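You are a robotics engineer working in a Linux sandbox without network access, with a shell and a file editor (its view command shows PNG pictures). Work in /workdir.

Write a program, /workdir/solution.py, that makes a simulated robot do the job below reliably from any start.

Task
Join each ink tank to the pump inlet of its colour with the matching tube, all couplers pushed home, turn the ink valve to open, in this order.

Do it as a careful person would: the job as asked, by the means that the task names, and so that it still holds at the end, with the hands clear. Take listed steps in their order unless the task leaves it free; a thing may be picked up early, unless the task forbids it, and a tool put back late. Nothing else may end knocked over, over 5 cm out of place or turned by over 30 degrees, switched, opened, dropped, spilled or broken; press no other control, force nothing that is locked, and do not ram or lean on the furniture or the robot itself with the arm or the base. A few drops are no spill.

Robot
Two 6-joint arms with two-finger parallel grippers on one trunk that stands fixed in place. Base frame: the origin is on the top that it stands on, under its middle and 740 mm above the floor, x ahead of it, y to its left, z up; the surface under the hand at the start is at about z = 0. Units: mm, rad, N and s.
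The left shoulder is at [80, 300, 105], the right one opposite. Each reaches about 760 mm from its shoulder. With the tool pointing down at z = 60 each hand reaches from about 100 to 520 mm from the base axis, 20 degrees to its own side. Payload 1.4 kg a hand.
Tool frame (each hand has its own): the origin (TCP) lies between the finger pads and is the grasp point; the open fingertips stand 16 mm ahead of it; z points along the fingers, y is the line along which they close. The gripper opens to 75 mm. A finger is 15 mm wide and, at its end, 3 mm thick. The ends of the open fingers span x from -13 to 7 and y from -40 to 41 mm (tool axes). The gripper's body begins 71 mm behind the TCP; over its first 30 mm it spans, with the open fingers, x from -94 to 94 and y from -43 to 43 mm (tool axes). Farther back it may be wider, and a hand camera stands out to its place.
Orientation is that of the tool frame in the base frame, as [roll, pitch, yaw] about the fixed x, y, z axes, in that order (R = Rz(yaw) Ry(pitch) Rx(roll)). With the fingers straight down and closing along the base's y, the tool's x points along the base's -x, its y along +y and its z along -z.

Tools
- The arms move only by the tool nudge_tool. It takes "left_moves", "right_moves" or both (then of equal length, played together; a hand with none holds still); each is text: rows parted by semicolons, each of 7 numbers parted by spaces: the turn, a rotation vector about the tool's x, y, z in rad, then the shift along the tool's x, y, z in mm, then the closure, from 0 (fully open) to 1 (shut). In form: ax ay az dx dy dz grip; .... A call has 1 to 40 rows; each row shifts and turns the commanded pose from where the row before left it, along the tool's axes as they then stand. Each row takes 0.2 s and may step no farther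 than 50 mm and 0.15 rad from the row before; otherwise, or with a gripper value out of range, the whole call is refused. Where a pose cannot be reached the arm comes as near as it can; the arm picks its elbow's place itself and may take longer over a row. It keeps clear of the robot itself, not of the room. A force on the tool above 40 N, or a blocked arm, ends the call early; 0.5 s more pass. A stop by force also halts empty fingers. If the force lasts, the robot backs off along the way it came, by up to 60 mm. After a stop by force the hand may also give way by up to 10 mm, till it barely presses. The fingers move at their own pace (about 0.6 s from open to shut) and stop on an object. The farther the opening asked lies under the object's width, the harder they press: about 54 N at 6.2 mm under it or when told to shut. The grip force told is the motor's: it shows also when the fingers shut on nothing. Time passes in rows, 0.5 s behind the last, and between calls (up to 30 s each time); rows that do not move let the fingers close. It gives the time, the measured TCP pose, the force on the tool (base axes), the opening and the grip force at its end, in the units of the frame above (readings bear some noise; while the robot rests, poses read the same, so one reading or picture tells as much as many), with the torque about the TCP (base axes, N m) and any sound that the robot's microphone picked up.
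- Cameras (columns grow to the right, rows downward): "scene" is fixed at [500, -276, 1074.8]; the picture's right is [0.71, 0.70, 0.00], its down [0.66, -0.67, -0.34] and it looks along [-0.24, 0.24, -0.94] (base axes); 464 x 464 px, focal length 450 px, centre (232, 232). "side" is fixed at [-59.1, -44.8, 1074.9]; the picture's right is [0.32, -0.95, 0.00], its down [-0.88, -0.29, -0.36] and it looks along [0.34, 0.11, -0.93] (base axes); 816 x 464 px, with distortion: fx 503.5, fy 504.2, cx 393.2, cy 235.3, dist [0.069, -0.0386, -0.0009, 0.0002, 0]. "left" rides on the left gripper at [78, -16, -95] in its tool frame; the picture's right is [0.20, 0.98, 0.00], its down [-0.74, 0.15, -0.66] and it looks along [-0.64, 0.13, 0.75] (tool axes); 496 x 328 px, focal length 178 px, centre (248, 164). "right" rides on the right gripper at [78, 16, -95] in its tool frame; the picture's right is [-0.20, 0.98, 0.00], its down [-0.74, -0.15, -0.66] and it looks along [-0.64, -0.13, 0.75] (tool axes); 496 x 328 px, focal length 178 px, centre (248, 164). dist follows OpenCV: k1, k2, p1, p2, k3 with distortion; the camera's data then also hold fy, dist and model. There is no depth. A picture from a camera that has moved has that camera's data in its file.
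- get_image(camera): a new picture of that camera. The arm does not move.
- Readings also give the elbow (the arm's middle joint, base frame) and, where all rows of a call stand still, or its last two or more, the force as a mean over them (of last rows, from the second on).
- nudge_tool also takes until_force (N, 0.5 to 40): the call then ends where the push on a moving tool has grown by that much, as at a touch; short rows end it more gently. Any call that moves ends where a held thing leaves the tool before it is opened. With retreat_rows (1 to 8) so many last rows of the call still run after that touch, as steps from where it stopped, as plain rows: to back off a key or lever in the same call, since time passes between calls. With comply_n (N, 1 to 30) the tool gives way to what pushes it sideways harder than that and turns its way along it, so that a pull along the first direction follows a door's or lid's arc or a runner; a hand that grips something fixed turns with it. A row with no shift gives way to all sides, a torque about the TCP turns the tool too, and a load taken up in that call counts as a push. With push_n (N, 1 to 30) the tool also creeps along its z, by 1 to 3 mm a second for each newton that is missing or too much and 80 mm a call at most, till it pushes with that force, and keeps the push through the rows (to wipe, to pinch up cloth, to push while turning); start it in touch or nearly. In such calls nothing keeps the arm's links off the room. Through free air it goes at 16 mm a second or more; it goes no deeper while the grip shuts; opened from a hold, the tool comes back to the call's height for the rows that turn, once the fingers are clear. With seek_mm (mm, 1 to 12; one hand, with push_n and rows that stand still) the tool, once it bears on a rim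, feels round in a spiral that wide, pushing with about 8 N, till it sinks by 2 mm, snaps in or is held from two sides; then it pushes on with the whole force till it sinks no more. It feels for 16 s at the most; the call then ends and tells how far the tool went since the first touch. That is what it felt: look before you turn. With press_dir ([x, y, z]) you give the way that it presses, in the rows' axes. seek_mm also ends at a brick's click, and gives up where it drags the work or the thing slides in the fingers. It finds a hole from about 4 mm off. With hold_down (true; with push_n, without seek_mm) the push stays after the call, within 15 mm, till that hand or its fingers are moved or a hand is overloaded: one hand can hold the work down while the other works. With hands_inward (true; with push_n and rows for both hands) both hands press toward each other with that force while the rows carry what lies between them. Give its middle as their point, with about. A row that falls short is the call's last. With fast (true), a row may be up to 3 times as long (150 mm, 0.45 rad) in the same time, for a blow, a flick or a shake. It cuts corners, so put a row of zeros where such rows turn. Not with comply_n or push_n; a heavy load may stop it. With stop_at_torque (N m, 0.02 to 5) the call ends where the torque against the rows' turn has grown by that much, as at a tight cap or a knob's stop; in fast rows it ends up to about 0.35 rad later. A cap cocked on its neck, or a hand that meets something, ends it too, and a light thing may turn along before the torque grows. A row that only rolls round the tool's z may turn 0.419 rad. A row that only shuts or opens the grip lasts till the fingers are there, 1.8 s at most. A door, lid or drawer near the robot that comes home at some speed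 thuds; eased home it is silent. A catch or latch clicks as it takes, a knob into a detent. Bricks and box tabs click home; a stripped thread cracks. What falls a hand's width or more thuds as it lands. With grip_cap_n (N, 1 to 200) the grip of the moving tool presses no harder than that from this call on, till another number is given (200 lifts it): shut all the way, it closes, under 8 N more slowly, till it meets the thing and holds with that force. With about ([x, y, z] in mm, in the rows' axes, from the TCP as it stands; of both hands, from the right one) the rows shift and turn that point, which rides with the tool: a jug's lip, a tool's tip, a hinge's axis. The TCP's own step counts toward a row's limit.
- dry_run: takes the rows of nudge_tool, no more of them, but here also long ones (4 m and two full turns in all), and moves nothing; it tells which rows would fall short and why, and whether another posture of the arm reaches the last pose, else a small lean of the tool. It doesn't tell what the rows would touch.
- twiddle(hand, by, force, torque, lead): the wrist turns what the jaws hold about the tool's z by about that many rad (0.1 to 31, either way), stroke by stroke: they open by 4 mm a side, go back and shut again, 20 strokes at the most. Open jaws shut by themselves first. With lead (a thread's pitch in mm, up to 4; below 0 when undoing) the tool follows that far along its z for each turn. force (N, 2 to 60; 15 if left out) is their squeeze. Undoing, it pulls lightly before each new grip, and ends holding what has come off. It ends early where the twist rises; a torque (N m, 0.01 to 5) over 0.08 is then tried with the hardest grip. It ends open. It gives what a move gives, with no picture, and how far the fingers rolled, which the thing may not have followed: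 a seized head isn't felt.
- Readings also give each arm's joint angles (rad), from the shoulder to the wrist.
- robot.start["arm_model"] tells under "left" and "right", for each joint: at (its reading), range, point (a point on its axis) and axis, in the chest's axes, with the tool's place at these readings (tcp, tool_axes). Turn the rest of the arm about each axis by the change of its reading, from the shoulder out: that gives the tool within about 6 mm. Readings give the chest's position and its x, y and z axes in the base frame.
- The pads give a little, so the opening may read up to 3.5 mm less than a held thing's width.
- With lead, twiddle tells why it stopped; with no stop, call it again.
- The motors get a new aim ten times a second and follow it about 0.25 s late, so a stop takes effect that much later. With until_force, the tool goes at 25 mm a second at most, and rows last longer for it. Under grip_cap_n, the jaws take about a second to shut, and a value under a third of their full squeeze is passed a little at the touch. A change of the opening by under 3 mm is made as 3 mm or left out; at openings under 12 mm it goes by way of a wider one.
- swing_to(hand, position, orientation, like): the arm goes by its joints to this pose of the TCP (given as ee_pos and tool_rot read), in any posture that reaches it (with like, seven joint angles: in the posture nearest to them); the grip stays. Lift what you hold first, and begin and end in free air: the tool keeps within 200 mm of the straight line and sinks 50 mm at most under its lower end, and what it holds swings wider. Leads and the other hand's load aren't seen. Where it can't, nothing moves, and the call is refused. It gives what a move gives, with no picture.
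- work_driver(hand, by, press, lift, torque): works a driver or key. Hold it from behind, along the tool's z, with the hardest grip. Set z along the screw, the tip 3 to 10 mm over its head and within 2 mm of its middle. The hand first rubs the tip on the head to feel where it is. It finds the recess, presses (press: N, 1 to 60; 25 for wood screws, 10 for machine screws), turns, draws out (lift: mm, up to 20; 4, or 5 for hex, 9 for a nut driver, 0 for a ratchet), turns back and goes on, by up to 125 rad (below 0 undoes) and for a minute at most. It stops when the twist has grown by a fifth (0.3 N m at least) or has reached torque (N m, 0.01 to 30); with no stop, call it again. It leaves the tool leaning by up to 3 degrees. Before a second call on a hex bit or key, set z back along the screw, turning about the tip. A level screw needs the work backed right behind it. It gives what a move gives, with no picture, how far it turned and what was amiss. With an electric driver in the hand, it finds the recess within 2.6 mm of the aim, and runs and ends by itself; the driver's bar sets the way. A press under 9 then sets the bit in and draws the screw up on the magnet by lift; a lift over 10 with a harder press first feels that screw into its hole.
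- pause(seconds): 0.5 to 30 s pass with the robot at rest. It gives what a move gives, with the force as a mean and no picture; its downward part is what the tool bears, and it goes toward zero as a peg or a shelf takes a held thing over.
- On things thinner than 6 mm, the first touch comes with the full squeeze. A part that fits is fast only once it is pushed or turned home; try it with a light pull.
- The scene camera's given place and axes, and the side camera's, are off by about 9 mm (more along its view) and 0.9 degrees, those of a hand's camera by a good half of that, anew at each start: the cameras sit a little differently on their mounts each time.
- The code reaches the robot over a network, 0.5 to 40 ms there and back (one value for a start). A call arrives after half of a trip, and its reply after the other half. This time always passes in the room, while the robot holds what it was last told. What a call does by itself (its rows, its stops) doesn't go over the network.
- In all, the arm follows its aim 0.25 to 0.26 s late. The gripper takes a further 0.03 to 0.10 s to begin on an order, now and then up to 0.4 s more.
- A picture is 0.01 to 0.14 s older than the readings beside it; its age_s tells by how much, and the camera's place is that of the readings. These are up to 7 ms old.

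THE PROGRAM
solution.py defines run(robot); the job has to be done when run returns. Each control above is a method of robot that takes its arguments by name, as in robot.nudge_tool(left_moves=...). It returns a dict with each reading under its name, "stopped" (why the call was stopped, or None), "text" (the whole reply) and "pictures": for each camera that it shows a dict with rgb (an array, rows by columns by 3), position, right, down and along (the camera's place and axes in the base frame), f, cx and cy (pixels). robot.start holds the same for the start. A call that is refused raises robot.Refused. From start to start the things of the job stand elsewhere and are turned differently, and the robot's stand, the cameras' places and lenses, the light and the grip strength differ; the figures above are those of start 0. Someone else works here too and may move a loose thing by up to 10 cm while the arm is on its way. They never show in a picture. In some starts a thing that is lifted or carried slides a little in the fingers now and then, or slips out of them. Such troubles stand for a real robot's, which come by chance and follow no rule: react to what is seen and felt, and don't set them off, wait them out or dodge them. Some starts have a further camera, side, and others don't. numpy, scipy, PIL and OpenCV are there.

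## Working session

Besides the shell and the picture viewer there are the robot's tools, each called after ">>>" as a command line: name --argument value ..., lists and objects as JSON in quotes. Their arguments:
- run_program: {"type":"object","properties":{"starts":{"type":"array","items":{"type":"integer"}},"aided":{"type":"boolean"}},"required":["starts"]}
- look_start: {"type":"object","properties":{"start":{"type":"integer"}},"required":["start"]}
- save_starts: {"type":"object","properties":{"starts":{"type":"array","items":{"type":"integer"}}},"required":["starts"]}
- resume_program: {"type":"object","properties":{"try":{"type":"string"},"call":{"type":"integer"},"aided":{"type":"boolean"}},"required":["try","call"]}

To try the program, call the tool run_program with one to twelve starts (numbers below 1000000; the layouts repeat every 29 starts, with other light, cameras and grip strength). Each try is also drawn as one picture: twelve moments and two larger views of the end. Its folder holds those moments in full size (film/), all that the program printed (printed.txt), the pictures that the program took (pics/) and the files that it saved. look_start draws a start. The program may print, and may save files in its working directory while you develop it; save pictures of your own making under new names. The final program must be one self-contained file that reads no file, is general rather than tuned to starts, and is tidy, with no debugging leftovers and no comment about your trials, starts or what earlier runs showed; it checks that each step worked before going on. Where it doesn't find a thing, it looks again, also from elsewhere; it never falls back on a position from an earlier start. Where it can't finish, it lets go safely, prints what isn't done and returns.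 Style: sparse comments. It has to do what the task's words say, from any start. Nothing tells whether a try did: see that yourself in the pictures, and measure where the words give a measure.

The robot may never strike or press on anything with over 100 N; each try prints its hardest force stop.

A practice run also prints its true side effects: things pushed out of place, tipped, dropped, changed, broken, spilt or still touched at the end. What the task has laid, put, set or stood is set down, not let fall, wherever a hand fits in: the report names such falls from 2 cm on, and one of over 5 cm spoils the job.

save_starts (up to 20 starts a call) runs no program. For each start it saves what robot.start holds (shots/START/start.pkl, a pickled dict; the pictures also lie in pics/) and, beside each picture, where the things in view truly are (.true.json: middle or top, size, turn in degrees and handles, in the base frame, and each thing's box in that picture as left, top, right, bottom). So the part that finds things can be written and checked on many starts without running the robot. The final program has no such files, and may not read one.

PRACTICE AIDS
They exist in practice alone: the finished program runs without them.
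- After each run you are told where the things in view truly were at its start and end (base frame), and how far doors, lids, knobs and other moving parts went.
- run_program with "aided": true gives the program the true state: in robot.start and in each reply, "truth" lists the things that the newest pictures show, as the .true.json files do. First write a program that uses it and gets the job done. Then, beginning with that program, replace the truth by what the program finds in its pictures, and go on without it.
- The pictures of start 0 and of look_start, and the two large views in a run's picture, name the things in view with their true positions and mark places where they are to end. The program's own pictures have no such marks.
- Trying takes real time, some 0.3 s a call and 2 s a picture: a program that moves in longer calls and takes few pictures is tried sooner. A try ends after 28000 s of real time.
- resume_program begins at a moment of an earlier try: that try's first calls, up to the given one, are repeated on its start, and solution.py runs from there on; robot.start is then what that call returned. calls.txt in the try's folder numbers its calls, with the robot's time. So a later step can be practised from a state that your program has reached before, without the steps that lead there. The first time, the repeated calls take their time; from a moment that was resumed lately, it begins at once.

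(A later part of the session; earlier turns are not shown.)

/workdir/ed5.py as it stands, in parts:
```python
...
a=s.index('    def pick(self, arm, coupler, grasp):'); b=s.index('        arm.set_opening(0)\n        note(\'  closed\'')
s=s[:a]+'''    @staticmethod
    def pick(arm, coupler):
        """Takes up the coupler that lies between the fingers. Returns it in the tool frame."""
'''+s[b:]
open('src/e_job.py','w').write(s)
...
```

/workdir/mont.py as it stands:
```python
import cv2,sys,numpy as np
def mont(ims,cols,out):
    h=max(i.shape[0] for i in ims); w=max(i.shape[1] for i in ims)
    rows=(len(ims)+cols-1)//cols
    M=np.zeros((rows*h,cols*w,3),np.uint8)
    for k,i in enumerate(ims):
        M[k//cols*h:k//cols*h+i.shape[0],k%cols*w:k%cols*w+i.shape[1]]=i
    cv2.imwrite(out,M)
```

>>> run_program --starts '[1001,2347,3589,4712,5830,6954,7116,8273,9405,12562,23718,34871]'

```text
start 1001: the program ran to its end; ended at 965 s after 741 calls; force stops 0; side effects: none; picture: runs/040_start1001/film.png
truly, at the start (base frame, mm): magenta ink tube middle [293.0, 326.0, 3.0]; magenta coupler middle [392.0, 363.0, 8.0], turned -87.0 degrees; magenta coupler middle [395.0, 299.0, 8.0], turned -87.0 degrees; cyan ink tube middle [271.0, 154.0, 4.0]; cyan coupler middle [356.0, 224.0, 7.0], turned -66.0 degrees; cyan coupler middle [371.0, 166.0, 7.0], turned -66.0 degrees; white ink tube middle [274.0, 72.0, 5.0]; white coupler middle [378.0, 72.0, 7.0], turned -104.0 degrees; white coupler middle [362.0, 12.0, 7.0], turned -110.0 degrees; black ink tube middle [258.0, -70.0, 3.0]; black coupler middle [364.0, -59.0, 8.0], turned -101.0 degrees; black coupler middle [351.0, -121.0, 8.0], turned -101.0 degrees; yellow ink tube middle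 [222.0, -193.0, 3.0]; yellow coupler middle [324.0, -165.0, 8.0], turned -92.0 degrees; yellow coupler middle [322.0, -229.0, 8.0], turned -92.0 degrees; green ink tube middle [208.0, -350.0, 3.0]
truly, at the end (base frame, mm): magenta ink tube middle [330.0, 93.0, 25.0]; magenta coupler middle [422.0, 170.0, 44.0], turned -91.0 degrees; magenta coupler middle [422.0, 10.0, 45.0], turned -90.0 degrees; cyan ink tube middle [347.0, 169.0, 26.0]; cyan coupler middle [422.0, 290.0, 45.0], turned -90.0 degrees; cyan coupler middle [422.0, 50.0, 45.0], turned -90.0 degrees; white ink tube middle [326.0, -130.0, 24.0]; white coupler middle [422.0, -70.0, 46.0], turned -89.0 degrees; white coupler middle [422.0, -190.0, 45.0], turned -90.0 degrees; black ink tube middle [328.0, 162.0, 24.0]; black coupler middle [422.0, 230.0, 45.0], turned -90.0 degrees; black coupler middle [422.0, 90.0, 45.0], turned -90.0 degrees; yellow ink tube middle [361.0, -170.0, 32.0]; yellow coupler middle [422.0, -30.0, 45.0], turned -89.0 degrees; yellow coupler middle [422.0, -310.0, 45.0], turned -91.0 degrees; green ink tube middle [327.0, -179.0, 26.0]

start 2347: the program ran to its end; ended at 818 s after 640 calls; force stops 0; side effects: none; picture: runs/040_start2347/film.png
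truly, at the start (base frame, mm): magenta ink tube middle [207.0, 298.0, 5.0]; magenta coupler middle [294.0, 355.0, 7.0], turned -73.0 degrees; magenta coupler middle [311.0, 306.0, 8.0], turned -73.0 degrees; cyan ink tube middle [265.0, 230.0, 3.0]; cyan coupler middle [370.0, 213.0, 8.0], turned -117.0 degrees; cyan coupler middle [341.0, 156.0, 8.0], turned -117.0 degrees; white ink tube middle [286.0, 90.0, 3.0]; white coupler middle [389.0, 63.0, 8.0], turned -122.0 degrees; white coupler middle [355.0, 9.0, 8.0], turned -122.0 degrees; black ink tube middle [220.0, -100.0, 3.0]; black coupler middle [321.0, -67.0, 8.0], turned -90.0 degrees; black coupler middle [321.0, -131.0, 8.0], turned -90.0 degrees; yellow ink tube middle [213.0, -202.0, 3.0]; yellow coupler middle [318.0, -184.0, 8.0], turned -98.0 degrees; yellow coupler middle [309.0, -247.0, 8.0], turned -98.0 degrees; green ink tube middle [289.0, -359.0, 3.0]
truly, at the end (base frame, mm): magenta ink tube middle [331.0, 88.0, 23.0]; magenta coupler middle [422.0, 170.0, 45.0], turned -89.0 degrees; magenta coupler middle [422.0, 10.0, 45.0], turned -90.0 degrees; cyan ink tube middle [347.0, 169.0, 26.0]; cyan coupler middle [422.0, 290.0, 45.0], turned -90.0 degrees; cyan coupler middle [422.0, 50.0, 45.0], turned -90.0 degrees; white ink tube middle [326.0, -131.0, 23.0]; white coupler middle [422.0, -70.0, 45.0], turned -90.0 degrees; white coupler middle [422.0, -190.0, 45.0], turned -90.0 degrees; black ink tube middle [328.0, 162.0, 24.0]; black coupler middle [422.0, 230.0, 45.0], turned -90.0 degrees; black coupler middle [422.0, 90.0, 45.0], turned -90.0 degrees; yellow ink tube middle [361.0, -170.0, 32.0]; yellow coupler middle [422.0, -30.0, 45.0], turned -90.0 degrees; yellow coupler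 middle [422.0, -310.0, 45.0], turned -91.0 degrees; green ink tube middle [327.0, -178.0, 26.0]

start 3589: the program ran to its end; ended at 1010 s after 809 calls; force stops 0; side effects: none; picture: runs/040_start3589/film.png
truly, at the start (base frame, mm): magenta ink tube middle [202.0, 354.0, 3.0]; magenta coupler middle [302.0, 318.0, 8.0], turned -128.0 degrees; magenta coupler middle [263.0, 267.0, 8.0], turned -128.0 degrees; cyan ink tube middle [240.0, 185.0, 3.0]; cyan coupler middle [344.0, 201.0, 8.0], turned -99.0 degrees; cyan coupler middle [334.0, 138.0, 8.0], turned -99.0 degrees; white ink tube middle [282.0, 16.0, 3.0]; white coupler middle [366.0, 81.0, 8.0], turned -70.0 degrees; white coupler middle [388.0, 21.0, 8.0], turned -70.0 degrees; black ink tube middle [288.0, -104.0, 3.0]; black coupler middle [385.0, -60.0, 8.0], turned -83.0 degrees; black coupler middle [392.0, -124.0, 8.0], turned -83.0 degrees; yellow ink tube middle [253.0, -210.0, 3.0]; yellow coupler middle [357.0, -190.0, 8.0], turned -97.0 degrees; yellow coupler middle [350.0, -253.0, 8.0], turned -97.0 degrees; green ink tube middle [277.0, -342.0, 3.0]
truly, at the end (base frame, mm): magenta ink tube middle [330.0, 90.0, 22.0]; magenta coupler middle [422.0, 170.0, 44.0], turned -91.0 degrees; magenta coupler middle [422.0, 10.0, 45.0], turned -90.0 degrees; cyan ink tube middle [347.0, 169.0, 26.0]; cyan coupler middle [422.0, 290.0, 45.0], turned -90.0 degrees; cyan coupler middle [422.0, 50.0, 45.0], turned -90.0 degrees; white ink tube middle [326.0, -130.0, 24.0]; white coupler middle [422.0, -70.0, 45.0], turned -90.0 degrees; white coupler middle [422.0, -190.0, 45.0], turned -90.0 degrees; black ink tube middle [328.0, 162.0, 24.0]; black coupler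 middle [422.0, 230.0, 45.0], turned -90.0 degrees; black coupler middle [422.0, 91.0, 45.0], turned -92.0 degrees; yellow ink tube middle [361.0, -170.0, 31.0]; yellow coupler middle [422.0, -30.0, 45.0], turned -90.0 degrees; yellow coupler middle [422.0, -310.0, 45.0], turned -91.0 degrees; green ink tube middle [328.0, -179.0, 24.0]
Trying again: the green coupler does not go in.

start 4712: the program ran to its end; ended at 1081 s after 824 calls; force stops 0; side effects: none; picture: runs/040_start4712/film.png
truly, at the start (base frame, mm): magenta ink tube middle [224.0, 298.0, 3.0]; magenta coupler middle [324.0, 333.0, 8.0], turned -89.0 degrees; magenta coupler middle [325.0, 269.0, 8.0], turned -89.0 degrees; cyan ink tube middle [189.0, 177.0, 3.0]; cyan coupler middle [294.0, 190.0, 8.0], turned -100.0 degrees; cyan coupler middle [283.0, 127.0, 8.0], turned -100.0 degrees; white ink tube middle [281.0, 137.0, 3.0]; white coupler middle [381.0, 102.0, 8.0], turned -127.0 degrees; white coupler middle [343.0, 51.0, 8.0], turned -127.0 degrees; black ink tube middle [234.0, -12.0, 4.0]; black coupler middle [340.0, -5.0, 8.0], turned -104.0 degrees; black coupler middle [324.0, -69.0, 8.0], turned -104.0 degrees; yellow ink tube middle [307.0, -83.0, 3.0]; yellow coupler middle [411.0, -104.0, 8.0], turned -119.0 degrees; yellow coupler middle [379.0, -160.0, 8.0], turned -119.0 degrees; green ink tube middle [241.0, -337.0, 3.0]
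truly, at the end (base frame, mm): magenta ink tube middle [331.0, 89.0, 23.0]; magenta coupler middle [422.0, 170.0, 45.0], turned -90.0 degrees; magenta coupler middle [422.0, 10.0, 45.0], turned -90.0 degrees; cyan ink tube middle [346.0, 169.0, 28.0]; cyan coupler middle [422.0, 290.0, 45.0], turned -90.0 degrees; cyan coupler middle [422.0, 50.0, 45.0], turned -90.0 degrees; white ink tube middle [327.0, -125.0, 24.0]; white coupler middle [422.0, -70.0, 45.0], turned -90.0 degrees; white coupler middle [422.0, -190.0, 45.0], turned -91.0 degrees; black ink tube middle [328.0, 162.0, 25.0]; black coupler middle [422.0, 230.0, 45.0], turned -90.0 degrees; black coupler middle [422.0, 90.0, 45.0], turned -90.0 degrees; yellow ink tube middle [359.0, -169.0, 35.0]; yellow coupler middle [422.0, -30.0, 45.0], turned -89.0 degrees; yellow coupler middle [422.0, -309.0, 45.0], turned -92.0 degrees; green ink tube middle [329.0, -178.0, 22.0]
Trying again: the left hand does not hold the coupler.

start 5830: the program ran to its end; ended at 1068 s after 840 calls; force stops 0; side effects: none; picture: runs/040_start5830/film.png
truly, at the start (base frame, mm): magenta ink tube middle [164.0, 130.0, 3.0]; magenta coupler middle [253.0, 188.0, 8.0], turned -75.0 degrees; magenta coupler middle [269.0, 126.0, 8.0], turned -75.0 degrees; cyan ink tube middle [164.0, 43.0, 3.0]; cyan coupler middle [269.0, 61.0, 8.0], turned -98.0 degrees; cyan coupler middle [260.0, -2.0, 8.0], turned -98.0 degrees; white ink tube middle [195.0, -57.0, 4.0]; white coupler middle [300.0, -44.0, 8.0], turned -98.0 degrees; white coupler middle [288.0, -106.0, 8.0], turned -100.0 degrees; black ink tube middle [288.0, -31.0, 3.0]; black coupler middle [389.0, -63.0, 8.0], turned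 -125.0 degrees; black coupler middle [351.0, -115.0, 8.0], turned -125.0 degrees; yellow ink tube middle [256.0, -292.0, 3.0]; yellow coupler middle [325.0, -211.0, 8.0], turned -59.0 degrees; yellow coupler middle [358.0, -266.0, 8.0], turned -59.0 degrees; green ink tube middle [174.0, -397.0, 3.0]
truly, at the end (base frame, mm): magenta ink tube middle [331.0, 38.0, 24.0]; magenta coupler middle [422.0, 120.0, 45.0], turned -89.0 degrees; magenta coupler middle [422.0, -40.0, 45.0], turned -90.0 degrees; cyan ink tube middle [348.0, 122.0, 24.0]; cyan coupler middle [422.0, 240.0, 45.0], turned -90.0 degrees; cyan coupler middle [422.0, 0.0, 44.0], turned -90.0 degrees; white ink tube middle [326.0, -182.0, 23.0]; white coupler middle [422.0, -120.0, 45.0], turned -89.0 degrees; white coupler middle [422.0, -240.0, 44.0], turned -90.0 degrees; black ink tube middle [328.0, 112.0, 24.0]; black coupler middle [422.0, 180.0, 45.0], turned -90.0 degrees; black coupler middle [422.0, 40.0, 45.0], turned -90.0 degrees; yellow ink tube middle [363.0, -219.0, 28.0]; yellow coupler middle [422.0, -81.0, 45.0], turned -88.0 degrees; yellow coupler middle [422.0, -360.0, 45.0], turned -91.0 degrees; green ink tube middle [327.0, -228.0, 26.0]
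Trying again: the hand would touch a tank.
Trying again: the green coupler does not go in.

start 6954: the program ran to its end; ended at 1009 s after 782 calls; force stops 0; side effects: none; picture: runs/040_start6954/film.png
truly, at the start (base frame, mm): magenta ink tube middle [260.0, 275.0, 3.0]; magenta coupler middle [338.0, 347.0, 8.0], turned -65.0 degrees; magenta coupler middle [365.0, 289.0, 8.0], turned -65.0 degrees; cyan ink tube middle [183.0, 106.0, 3.0]; cyan coupler middle [262.0, 177.0, 8.0], turned -66.0 degrees; cyan coupler middle [288.0, 119.0, 8.0], turned -66.0 degrees; white ink tube middle [285.0, 32.0, 3.0]; white coupler middle [363.0, 104.0, 8.0], turned -65.0 degrees; white coupler middle [390.0, 46.0, 8.0], turned -65.0 degrees; black ink tube middle [265.0, -99.0, 3.0]; black coupler middle [335.0, -20.0, 8.0], turned -59.0 degrees; black coupler middle [368.0, -75.0, 8.0], turned -59.0 degrees; yellow ink tube middle [204.0, -145.0, 5.0]; yellow coupler middle [309.0, -131.0, 7.0], turned -99.0 degrees; yellow coupler middle [298.0, -193.0, 7.0], turned -100.0 degrees; green ink tube middle [258.0, -273.0, 3.0]
truly, at the end (base frame, mm): magenta ink tube middle [331.0, 87.0, 23.0]; magenta coupler middle [422.0, 170.0, 45.0], turned -89.0 degrees; magenta coupler middle [422.0, 10.0, 45.0], turned -90.0 degrees; cyan ink tube middle [347.0, 171.0, 26.0]; cyan coupler middle [422.0, 290.0, 45.0], turned -90.0 degrees; cyan coupler middle [422.0, 50.0, 45.0], turned -91.0 degrees; white ink tube middle [326.0, -130.0, 24.0]; white coupler middle [422.0, -70.0, 45.0], turned -90.0 degrees; white coupler middle [422.0, -190.0, 45.0], turned -90.0 degrees; black ink tube middle [328.0, 161.0, 24.0]; black coupler middle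 [422.0, 230.0, 45.0], turned -90.0 degrees; black coupler middle [422.0, 90.0, 45.0], turned -90.0 degrees; yellow ink tube middle [361.0, -170.0, 32.0]; yellow coupler middle [422.0, -30.0, 45.0], turned -89.0 degrees; yellow coupler middle [422.0, -310.0, 45.0], turned -90.0 degrees; green ink tube middle [327.0, -178.0, 25.0]
Trying again: the magenta coupler does not go in.

start 7116: the program ran to its end; ended at 1932 s after 1510 calls; force stops 0; side effects: none; picture: runs/040_start7116/film.png
truly, at the start (base frame, mm): magenta ink tube middle [282.0, 422.0, 3.0]; magenta coupler middle [388.0, 422.0, 8.0], turned -108.0 degrees; magenta coupler middle [368.0, 361.0, 8.0], turned -108.0 degrees; cyan ink tube middle [242.0, 278.0, 3.0]; cyan coupler middle [347.0, 263.0, 8.0], turned -116.0 degrees; cyan coupler middle [319.0, 206.0, 8.0], turned -116.0 degrees; white ink tube middle [261.0, 56.0, 3.0]; white coupler middle [336.0, 131.0, 8.0], turned -63.0 degrees; white coupler middle [365.0, 74.0, 8.0], turned -63.0 degrees; black ink tube middle [228.0, -32.0, 4.0]; black coupler middle [323.0, 18.0, 7.0], turned -79.0 degrees; black coupler middle [331.0, -44.0, 7.0], turned -81.0 degrees; yellow ink tube middle [219.0, -107.0, 5.0]; yellow coupler middle [319.0, -101.0, 8.0], turned -106.0 degrees; yellow coupler middle [315.0, -163.0, 7.0], turned -103.0 degrees; green ink tube middle [288.0, -299.0, 3.0]
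truly, at the end (base frame, mm): magenta ink tube middle [350.0, 147.0, 39.0]; magenta coupler middle [422.0, 220.0, 45.0], turned -90.0 degrees; magenta coupler middle [422.0, 61.0, 45.0], turned -92.0 degrees; cyan ink tube middle [348.0, 219.0, 23.0]; cyan coupler middle [422.0, 340.0, 45.0], turned -89.0 degrees; cyan coupler middle [422.0, 100.0, 45.0], turned -90.0 degrees; white ink tube middle [359.0, -30.0, 38.0]; white coupler middle [422.0, -20.0, 45.0], turned -90.0 degrees; white coupler middle [422.0, -139.0, 45.0], turned -94.0 degrees; black ink tube middle [361.0, 222.0, 24.0]; black coupler middle [422.0, 280.0, 45.0], turned 86.0 degrees; black coupler middle [422.0, 140.0, 46.0], turned -100.0 degrees; yellow ink tube middle [363.0, -110.0, 41.0]; yellow coupler middle [422.0, 20.0, 44.0], turned -88.0 degrees; yellow coupler middle [422.0, -259.0, 45.0], turned -94.0 degrees; green ink tube middle [328.0, -129.0, 23.0]
Trying again: the right arm was stopped: stopped in row 3 (right hand): the held thing left the tool; the commanded pose is now the measured one.
Trying again: the yellow coupler has turned in the fingers.

start 8273: the program ran to its end; ended at 897 s after 687 calls; force stops 0; side effects: none; picture: runs/040_start8273/film.png
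truly, at the start (base frame, mm): magenta ink tube middle [229.0, 211.0, 3.0]; magenta coupler middle [317.0, 270.0, 8.0], turned -74.0 degrees; magenta coupler middle [335.0, 208.0, 8.0], turned -74.0 degrees; cyan ink tube middle [260.0, 74.0, 3.0]; cyan coupler middle [364.0, 93.0, 8.0], turned -97.0 degrees; cyan coupler middle [356.0, 29.0, 8.0], turned -97.0 degrees; white ink tube middle [253.0, -25.0, 3.0]; white coupler middle [359.0, -30.0, 8.0], turned -110.0 degrees; white coupler middle [337.0, -90.0, 8.0], turned -110.0 degrees; black ink tube middle [294.0, -158.0, 3.0]; black coupler middle [400.0, -167.0, 8.0], turned -112.0 degrees; black coupler middle [376.0, -226.0, 8.0], turned -112.0 degrees; yellow ink tube middle [196.0, -169.0, 5.0]; yellow coupler middle [301.0, -181.0, 8.0], turned -113.0 degrees; yellow coupler middle [276.0, -239.0, 7.0], turned -114.0 degrees; green ink tube middle [237.0, -377.0, 3.0]
truly, at the end (base frame, mm): magenta ink tube middle [331.0, -11.0, 23.0]; magenta coupler middle [422.0, 70.0, 46.0], turned -89.0 degrees; magenta coupler middle [422.0, -90.0, 45.0], turned -90.0 degrees; cyan ink tube middle [344.0, 71.0, 33.0]; cyan coupler middle [422.0, 190.0, 45.0], turned -90.0 degrees; cyan coupler middle [422.0, -50.0, 45.0], turned -90.0 degrees; white ink tube middle [326.0, -231.0, 24.0]; white coupler middle [422.0, -170.0, 45.0], turned -90.0 degrees; white coupler middle [422.0, -290.0, 45.0], turned -90.0 degrees; black ink tube middle [328.0, 62.0, 24.0]; black coupler middle [422.0, 130.0, 45.0], turned -90.0 degrees; black coupler middle [422.0, -10.0, 45.0], turned -90.0 degrees; yellow ink tube middle [361.0, -270.0, 31.0]; yellow coupler middle [422.0, -130.0, 45.0], turned -89.0 degrees; yellow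 coupler middle [422.0, -410.0, 45.0], turned -91.0 degrees; green ink tube middle [327.0, -278.0, 25.0]

start 9405: the program ran to its end; ended at 808 s after 631 calls; force stops 0; side effects: none; picture: runs/040_start9405/film.png
truly, at the start (base frame, mm): magenta ink tube middle [178.0, 243.0, 3.0]; magenta coupler middle [243.0, 326.0, 8.0], turned -56.0 degrees; magenta coupler middle [279.0, 273.0, 8.0], turned -56.0 degrees; cyan ink tube middle [274.0, 179.0, 3.0]; cyan coupler middle [372.0, 219.0, 8.0], turned -85.0 degrees; cyan coupler middle [377.0, 155.0, 8.0], turned -85.0 degrees; white ink tube middle [256.0, 65.0, 3.0]; white coupler middle [360.0, 83.0, 8.0], turned -98.0 degrees; white coupler middle [351.0, 19.0, 8.0], turned -98.0 degrees; black ink tube middle [266.0, -100.0, 3.0]; black coupler middle [367.0, -69.0, 8.0], turned -90.0 degrees; black coupler middle [367.0, -133.0, 8.0], turned -90.0 degrees; yellow ink tube middle [260.0, -176.0, 3.0]; yellow coupler middle [366.0, -171.0, 8.0], turned -105.0 degrees; yellow coupler middle [350.0, -233.0, 8.0], turned -105.0 degrees; green ink tube middle [243.0, -283.0, 3.0]
truly, at the end (base frame, mm): magenta ink tube middle [331.0, 89.0, 22.0]; magenta coupler middle [422.0, 170.0, 44.0], turned -90.0 degrees; magenta coupler middle [422.0, 10.0, 45.0], turned -90.0 degrees; cyan ink tube middle [347.0, 169.0, 26.0]; cyan coupler middle [422.0, 290.0, 45.0], turned -90.0 degrees; cyan coupler middle [422.0, 50.0, 45.0], turned -90.0 degrees; white ink tube middle [326.0, -130.0, 23.0]; white coupler middle [422.0, -70.0, 45.0], turned -90.0 degrees; white coupler middle [422.0, -190.0, 44.0], turned -90.0 degrees; black ink tube middle [328.0, 162.0, 24.0]; black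 coupler middle [422.0, 230.0, 45.0], turned -90.0 degrees; black coupler middle [422.0, 90.0, 45.0], turned -90.0 degrees; yellow ink tube middle [362.0, -170.0, 32.0]; yellow coupler middle [422.0, -30.0, 45.0], turned -90.0 degrees; yellow coupler middle [422.0, -310.0, 45.0], turned -90.0 degrees; green ink tube middle [327.0, -178.0, 25.0]

start 12562: the program ran to its end; ended at 1304 s after 1014 calls; force stops 0; side effects: none; picture: runs/040_start12562/film.png
truly, at the start (base frame, mm): magenta ink tube middle [205.0, 254.0, 4.0]; magenta coupler middle [311.0, 250.0, 8.0], turned -110.0 degrees; magenta coupler middle [290.0, 190.0, 8.0], turned -111.0 degrees; cyan ink tube middle [280.0, 190.0, 3.0]; cyan coupler middle [384.0, 203.0, 8.0], turned -101.0 degrees; cyan coupler middle [372.0, 140.0, 8.0], turned -101.0 degrees; white ink tube middle [210.0, 57.0, 3.0]; white coupler middle [316.0, 64.0, 8.0], turned -104.0 degrees; white coupler middle [300.0, 2.0, 8.0], turned -104.0 degrees; black ink tube middle [241.0, -115.0, 3.0]; black coupler middle [333.0, -62.0, 8.0], turned -77.0 degrees; black coupler middle [347.0, -124.0, 8.0], turned -77.0 degrees; yellow ink tube middle [261.0, -219.0, 3.0]; yellow coupler middle [356.0, -172.0, 8.0], turned -81.0 degrees; yellow coupler middle [366.0, -235.0, 8.0], turned -81.0 degrees; green ink tube middle [252.0, -322.0, 3.0]
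truly, at the end (base frame, mm): magenta ink tube middle [330.0, 92.0, 23.0]; magenta coupler middle [422.0, 170.0, 44.0], turned -90.0 degrees; magenta coupler middle [422.0, 10.0, 45.0], turned -90.0 degrees; cyan ink tube middle [350.0, 171.0, 22.0]; cyan coupler middle [422.0, 290.0, 45.0], turned -90.0 degrees; cyan coupler middle [422.0, 50.0, 45.0], turned -91.0 degrees; white ink tube middle [327.0, -130.0, 22.0]; white coupler middle [422.0, -70.0, 45.0], turned -90.0 degrees; white coupler middle [422.0, -190.0, 45.0], turned -90.0 degrees; black ink tube middle [328.0, 163.0, 24.0]; black coupler middle [422.0, 230.0, 45.0], turned -90.0 degrees; black coupler middle [422.0, 90.0, 45.0], turned -90.0 degrees; yellow ink tube middle [360.0, -170.0, 36.0]; yellow coupler middle [422.0, -30.0, 45.0], turned -89.0 degrees; yellow coupler middle [422.0, -310.0, 45.0], turned -91.0 degrees; green ink tube middle [327.0, -177.0, 28.0]
Trying again: the black coupler has turned in the fingers.
Trying again: the black coupler does not go in.
Trying again: the black coupler does not go in.
Trying again: the hand would touch a tank.

start 23718: the program ran to its end; ended at 979 s after 752 calls; force stops 0; side effects: none; picture: runs/040_start23718/film.png
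truly, at the start (base frame, mm): magenta ink tube middle [235.0, 224.0, 3.0]; magenta coupler middle [329.0, 271.0, 8.0], turned -81.0 degrees; magenta coupler middle [339.0, 208.0, 8.0], turned -81.0 degrees; cyan ink tube middle [218.0, 135.0, 3.0]; cyan coupler middle [323.0, 126.0, 8.0], turned -113.0 degrees; cyan coupler middle [299.0, 67.0, 8.0], turned -113.0 degrees; white ink tube middle [214.0, -44.0, 3.0]; white coupler middle [306.0, 9.0, 8.0], turned -78.0 degrees; white coupler middle [320.0, -54.0, 8.0], turned -78.0 degrees; black ink tube middle [289.0, -61.0, 4.0]; black coupler middle [375.0, 2.0, 7.0], turned -72.0 degrees; black coupler middle [394.0, -59.0, 7.0], turned -72.0 degrees; yellow ink tube middle [251.0, -210.0, 3.0]; yellow coupler middle [354.0, -235.0, 8.0], turned -121.0 degrees; yellow coupler middle [321.0, -289.0, 8.0], turned -121.0 degrees; green ink tube middle [224.0, -370.0, 3.0]
truly, at the end (base frame, mm): magenta ink tube middle [330.0, 39.0, 23.0]; magenta coupler middle [422.0, 120.0, 44.0], turned -90.0 degrees; magenta coupler middle [422.0, -40.0, 45.0], turned -91.0 degrees; cyan ink tube middle [347.0, 121.0, 26.0]; cyan coupler middle [422.0, 240.0, 45.0], turned -90.0 degrees; cyan coupler middle [422.0, 0.0, 45.0], turned -91.0 degrees; white ink tube middle [327.0, -180.0, 23.0]; white coupler middle [422.0, -120.0, 45.0], turned -90.0 degrees; white coupler middle [422.0, -240.0, 45.0], turned -90.0 degrees; black ink tube middle [329.0, 116.0, 27.0]; black coupler middle [422.0, 40.0, 45.0], turned 90.0 degrees; black coupler middle [422.0, 180.0, 45.0], turned 90.0 degrees; yellow ink tube middle [361.0, -220.0, 31.0]; yellow coupler middle [422.0, -80.0, 45.0], turned -90.0 degrees; yellow coupler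 middle [422.0, -360.0, 45.0], turned -91.0 degrees; green ink tube middle [327.0, -228.0, 25.0]

start 34871: the program ran to its end; ended at 819 s after 625 calls; force stops 0; side effects: none; picture: runs/040_start34871/film.png
truly, at the start (base frame, mm): magenta ink tube middle [195.0, 277.0, 3.0]; magenta coupler middle [299.0, 295.0, 8.0], turned -98.0 degrees; magenta coupler middle [290.0, 232.0, 8.0], turned -98.0 degrees; cyan ink tube middle [270.0, 146.0, 3.0]; cyan coupler middle [364.0, 195.0, 8.0], turned -80.0 degrees; cyan coupler middle [375.0, 132.0, 8.0], turned -80.0 degrees; white ink tube middle [224.0, 37.0, 3.0]; white coupler middle [324.0, 73.0, 8.0], turned -88.0 degrees; white coupler middle [326.0, 9.0, 8.0], turned -88.0 degrees; black ink tube middle [273.0, -72.0, 3.0]; black coupler middle [373.0, -37.0, 8.0], turned -88.0 degrees; black coupler middle [375.0, -101.0, 8.0], turned -88.0 degrees; yellow ink tube middle [252.0, -261.0, 6.0]; yellow coupler middle [322.0, -186.0, 8.0], turned -57.0 degrees; yellow coupler middle [348.0, -219.0, 7.0], turned -56.0 degrees; green ink tube middle [236.0, -292.0, 3.0]
truly, at the end (base frame, mm): magenta ink tube middle [331.0, 89.0, 23.0]; magenta coupler middle [422.0, 170.0, 44.0], turned -90.0 degrees; magenta coupler middle [422.0, 10.0, 45.0], turned -90.0 degrees; cyan ink tube middle [344.0, 171.0, 32.0]; cyan coupler middle [422.0, 290.0, 45.0], turned -89.0 degrees; cyan coupler middle [422.0, 50.0, 45.0], turned -90.0 degrees; white ink tube middle [326.0, -130.0, 24.0]; white coupler middle [422.0, -70.0, 45.0], turned -90.0 degrees; white coupler middle [422.0, -190.0, 45.0], turned -90.0 degrees; black ink tube middle [328.0, 161.0, 23.0]; black coupler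 middle [422.0, 230.0, 45.0], turned -90.0 degrees; black coupler middle [422.0, 90.0, 45.0], turned -90.0 degrees; yellow ink tube middle [361.0, -170.0, 33.0]; yellow coupler middle [422.0, -30.0, 45.0], turned -89.0 degrees; yellow coupler middle [422.0, -310.0, 45.0], turned -91.0 degrees; green ink tube middle [328.0, -178.0, 25.0]
```

```bash
cd /workdir && python3 - <<'E'
import glob,cv2
from mont import mont
ds=sorted(glob.glob('runs/040_start*'))
ims=[]
for d in ds:
    im=cv2.imread(sorted(glob.glob(d+'/film/*'))[-1])[:,120:520].copy()
    cv2.putText(im,d.split('start')[1],(5,20),0,.7,(0,0,255),2); ims.append(im)
mont(ims,4,'v/a.png')
ims=[]
for d in ds:
    P=sorted(glob.glob(d+'/pics/*.png'),key=lambda p:int(p.split('/')[-1].split('_')[0]))
    im=cv2.imread(P[-1]); cv2.putText(im,d.split('start')[1],(5,320),0,.7,(0,0,255),2); ims.append(im)
mont(ims,4,'v/b.png')
E
grep -H "Not done\|not drawn" runs/040_*/printed.txt
```

```text
(no output)
```

View /workdir/v/a.png

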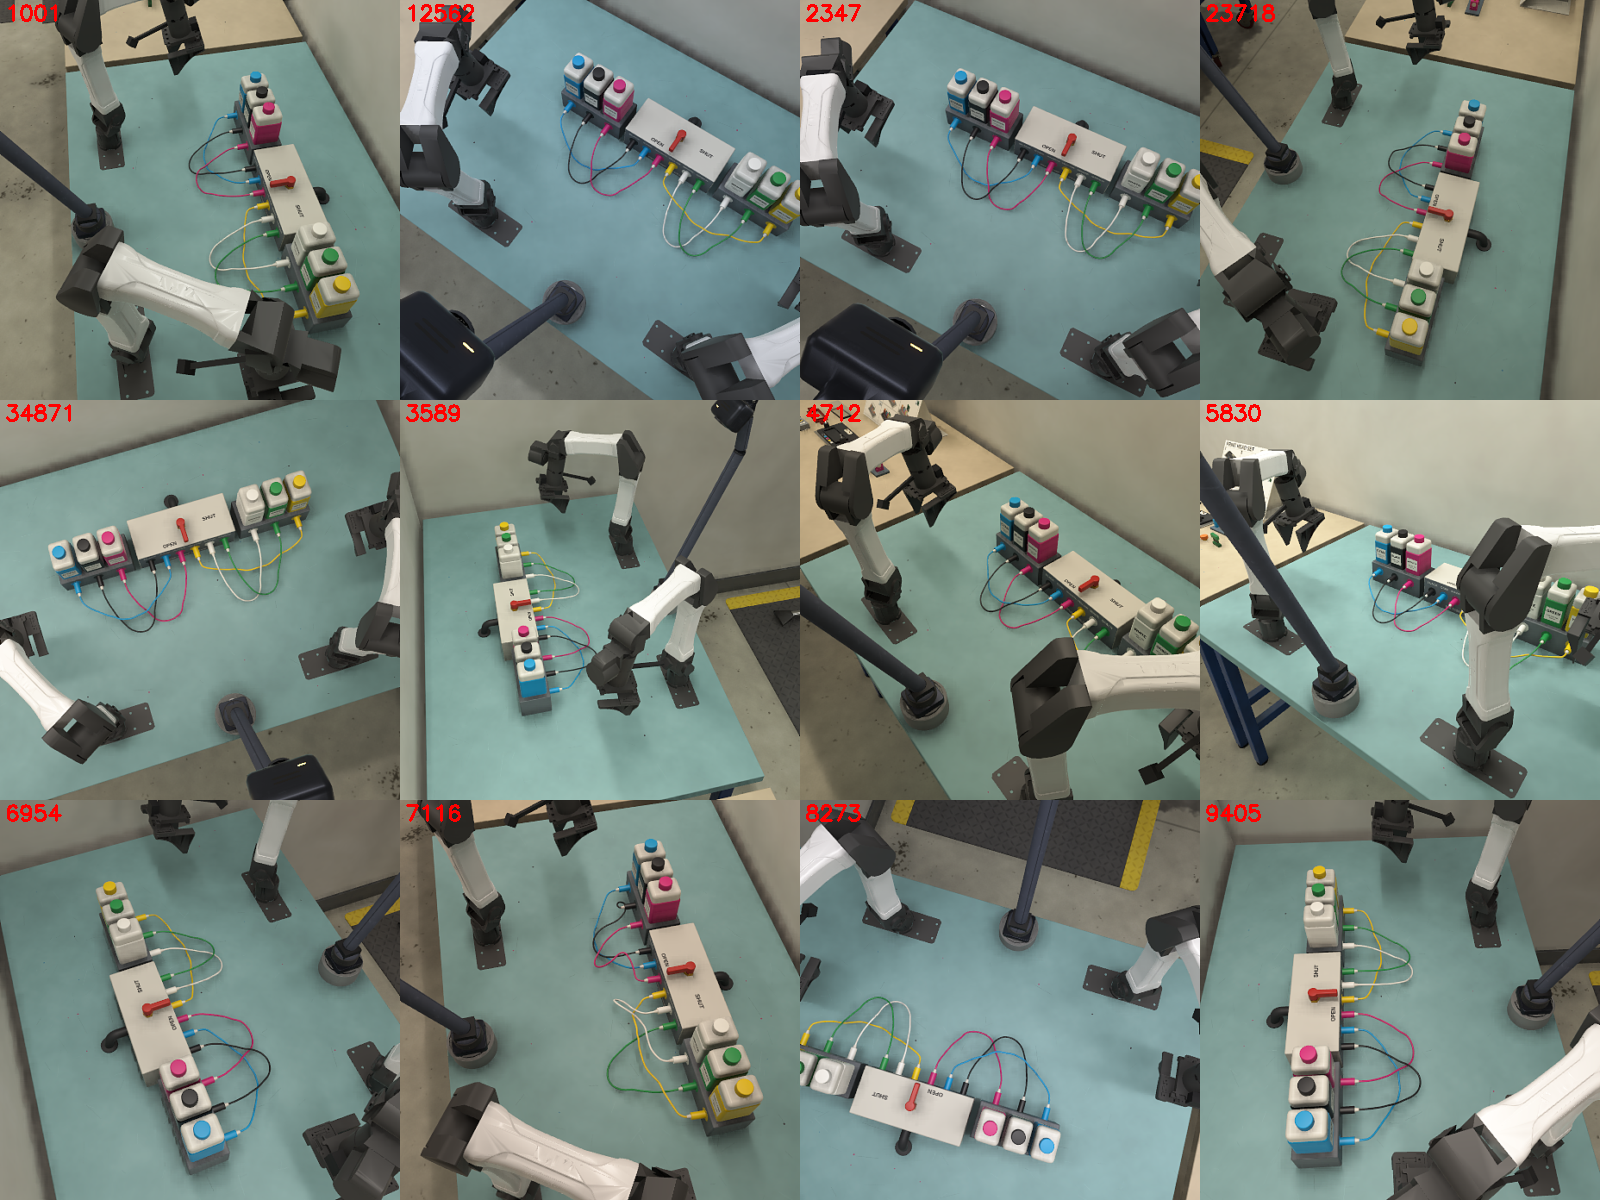

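View /workdir/v/b.png

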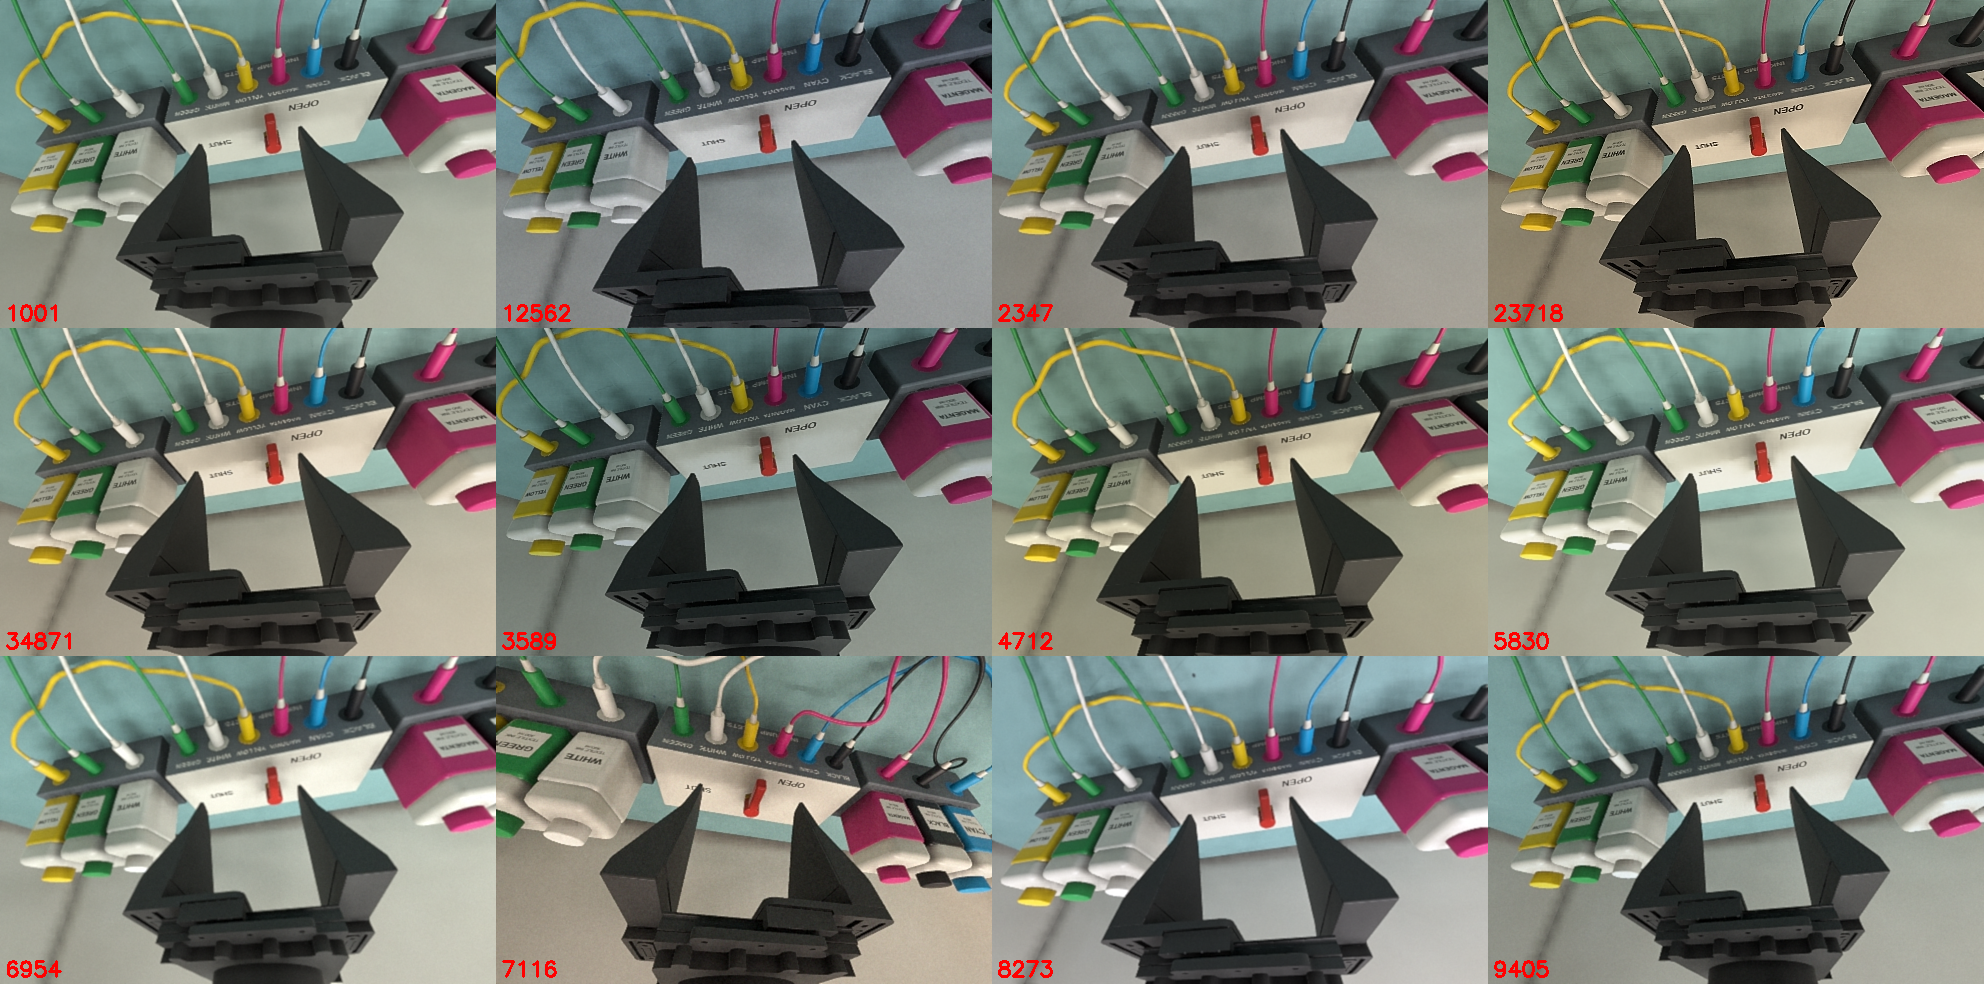

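View /workdir/runs/040_start7116/film.png

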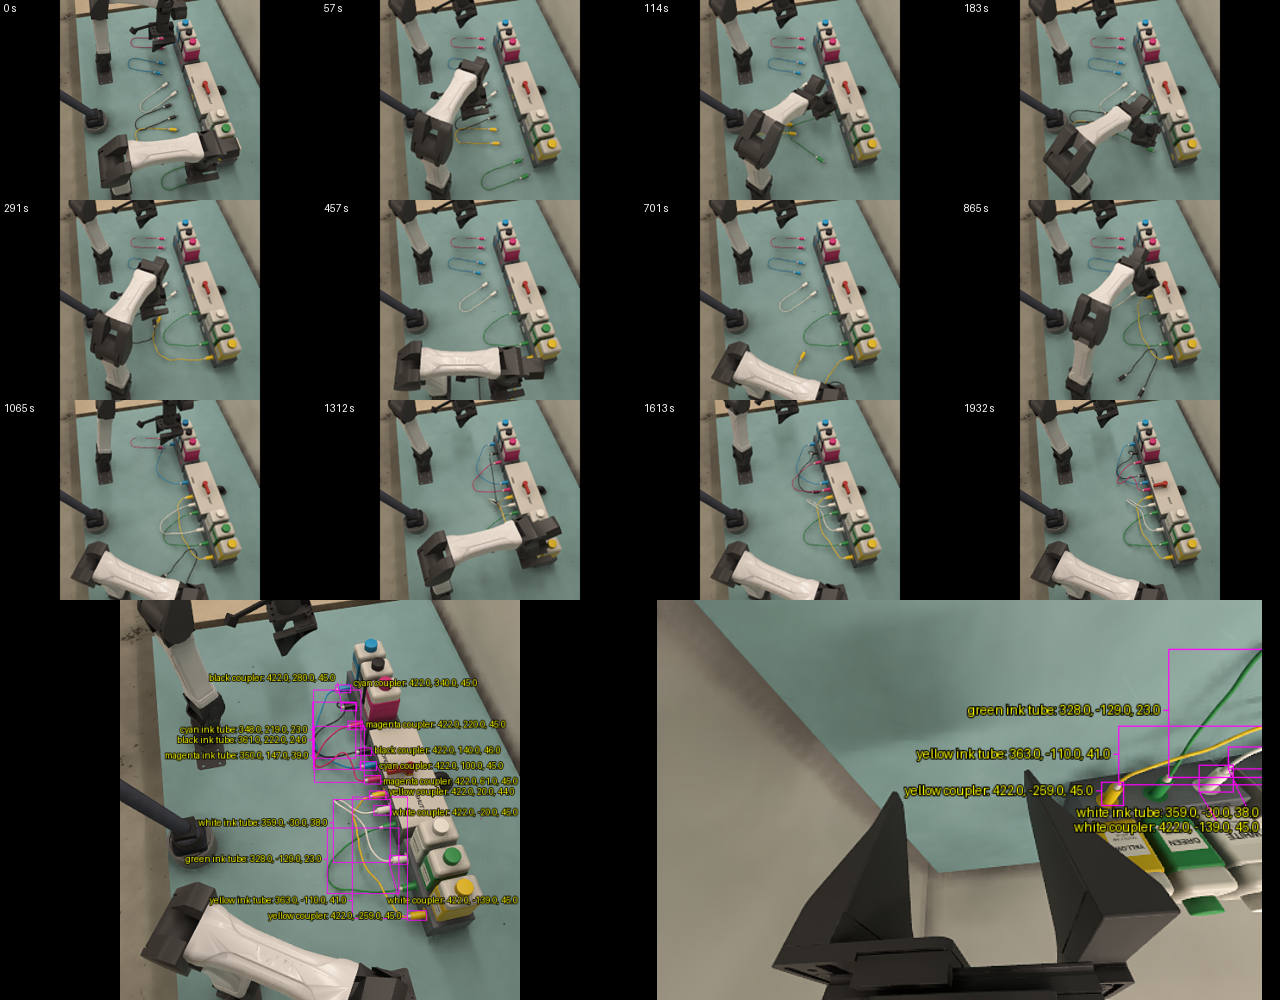

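```bash
cd /workdir && python3 - <<'E'
import glob,cv2
from mont import mont
d='runs/040_start7116'
P=sorted(glob.glob(d+'/pics/*.png'),key=lambda p:int(p.split('/')[-1].split('_')[0]))
P=[p for p in P if 'left' in p][-9:]
ims=[]
for p in P:
    im=cv2.resize(cv2.imread(p)[:220],None,fx=1.5,fy=1.5,interpolation=cv2.INTER_CUBIC); cv2.putText(im,p.split('/')[-1],(5,320),0,.6,(0,0,255),2); ims.append(im)
mont(ims,3,'v/a.png')
print([ (s, s%29) for s in (40020,41530,52174,63803,74418,85115,96270,107512,218646,329721,430853,541988)])
import random
random.seed(5)
rest=[0,2,3,4,6,7,10,12,16,17,18,19,20,21,24,26,28]
print([29*random.randrange(1500,34000)+k for k in rest])
E
```

```text
[(40020, 0), (41530, 2), (52174, 3), (63803, 3), (74418, 4), (85115, 0), (96270, 19), (107512, 9), (218646, 15), (329721, 20), (430853, 0), (541988, 7)]
[635419, 286232, 748377, 384196, 799130, 699603, 939088, 843158, 746592, 663102, 919956, 547191, 71070, 842065, 485977, 780880, 939947]
```

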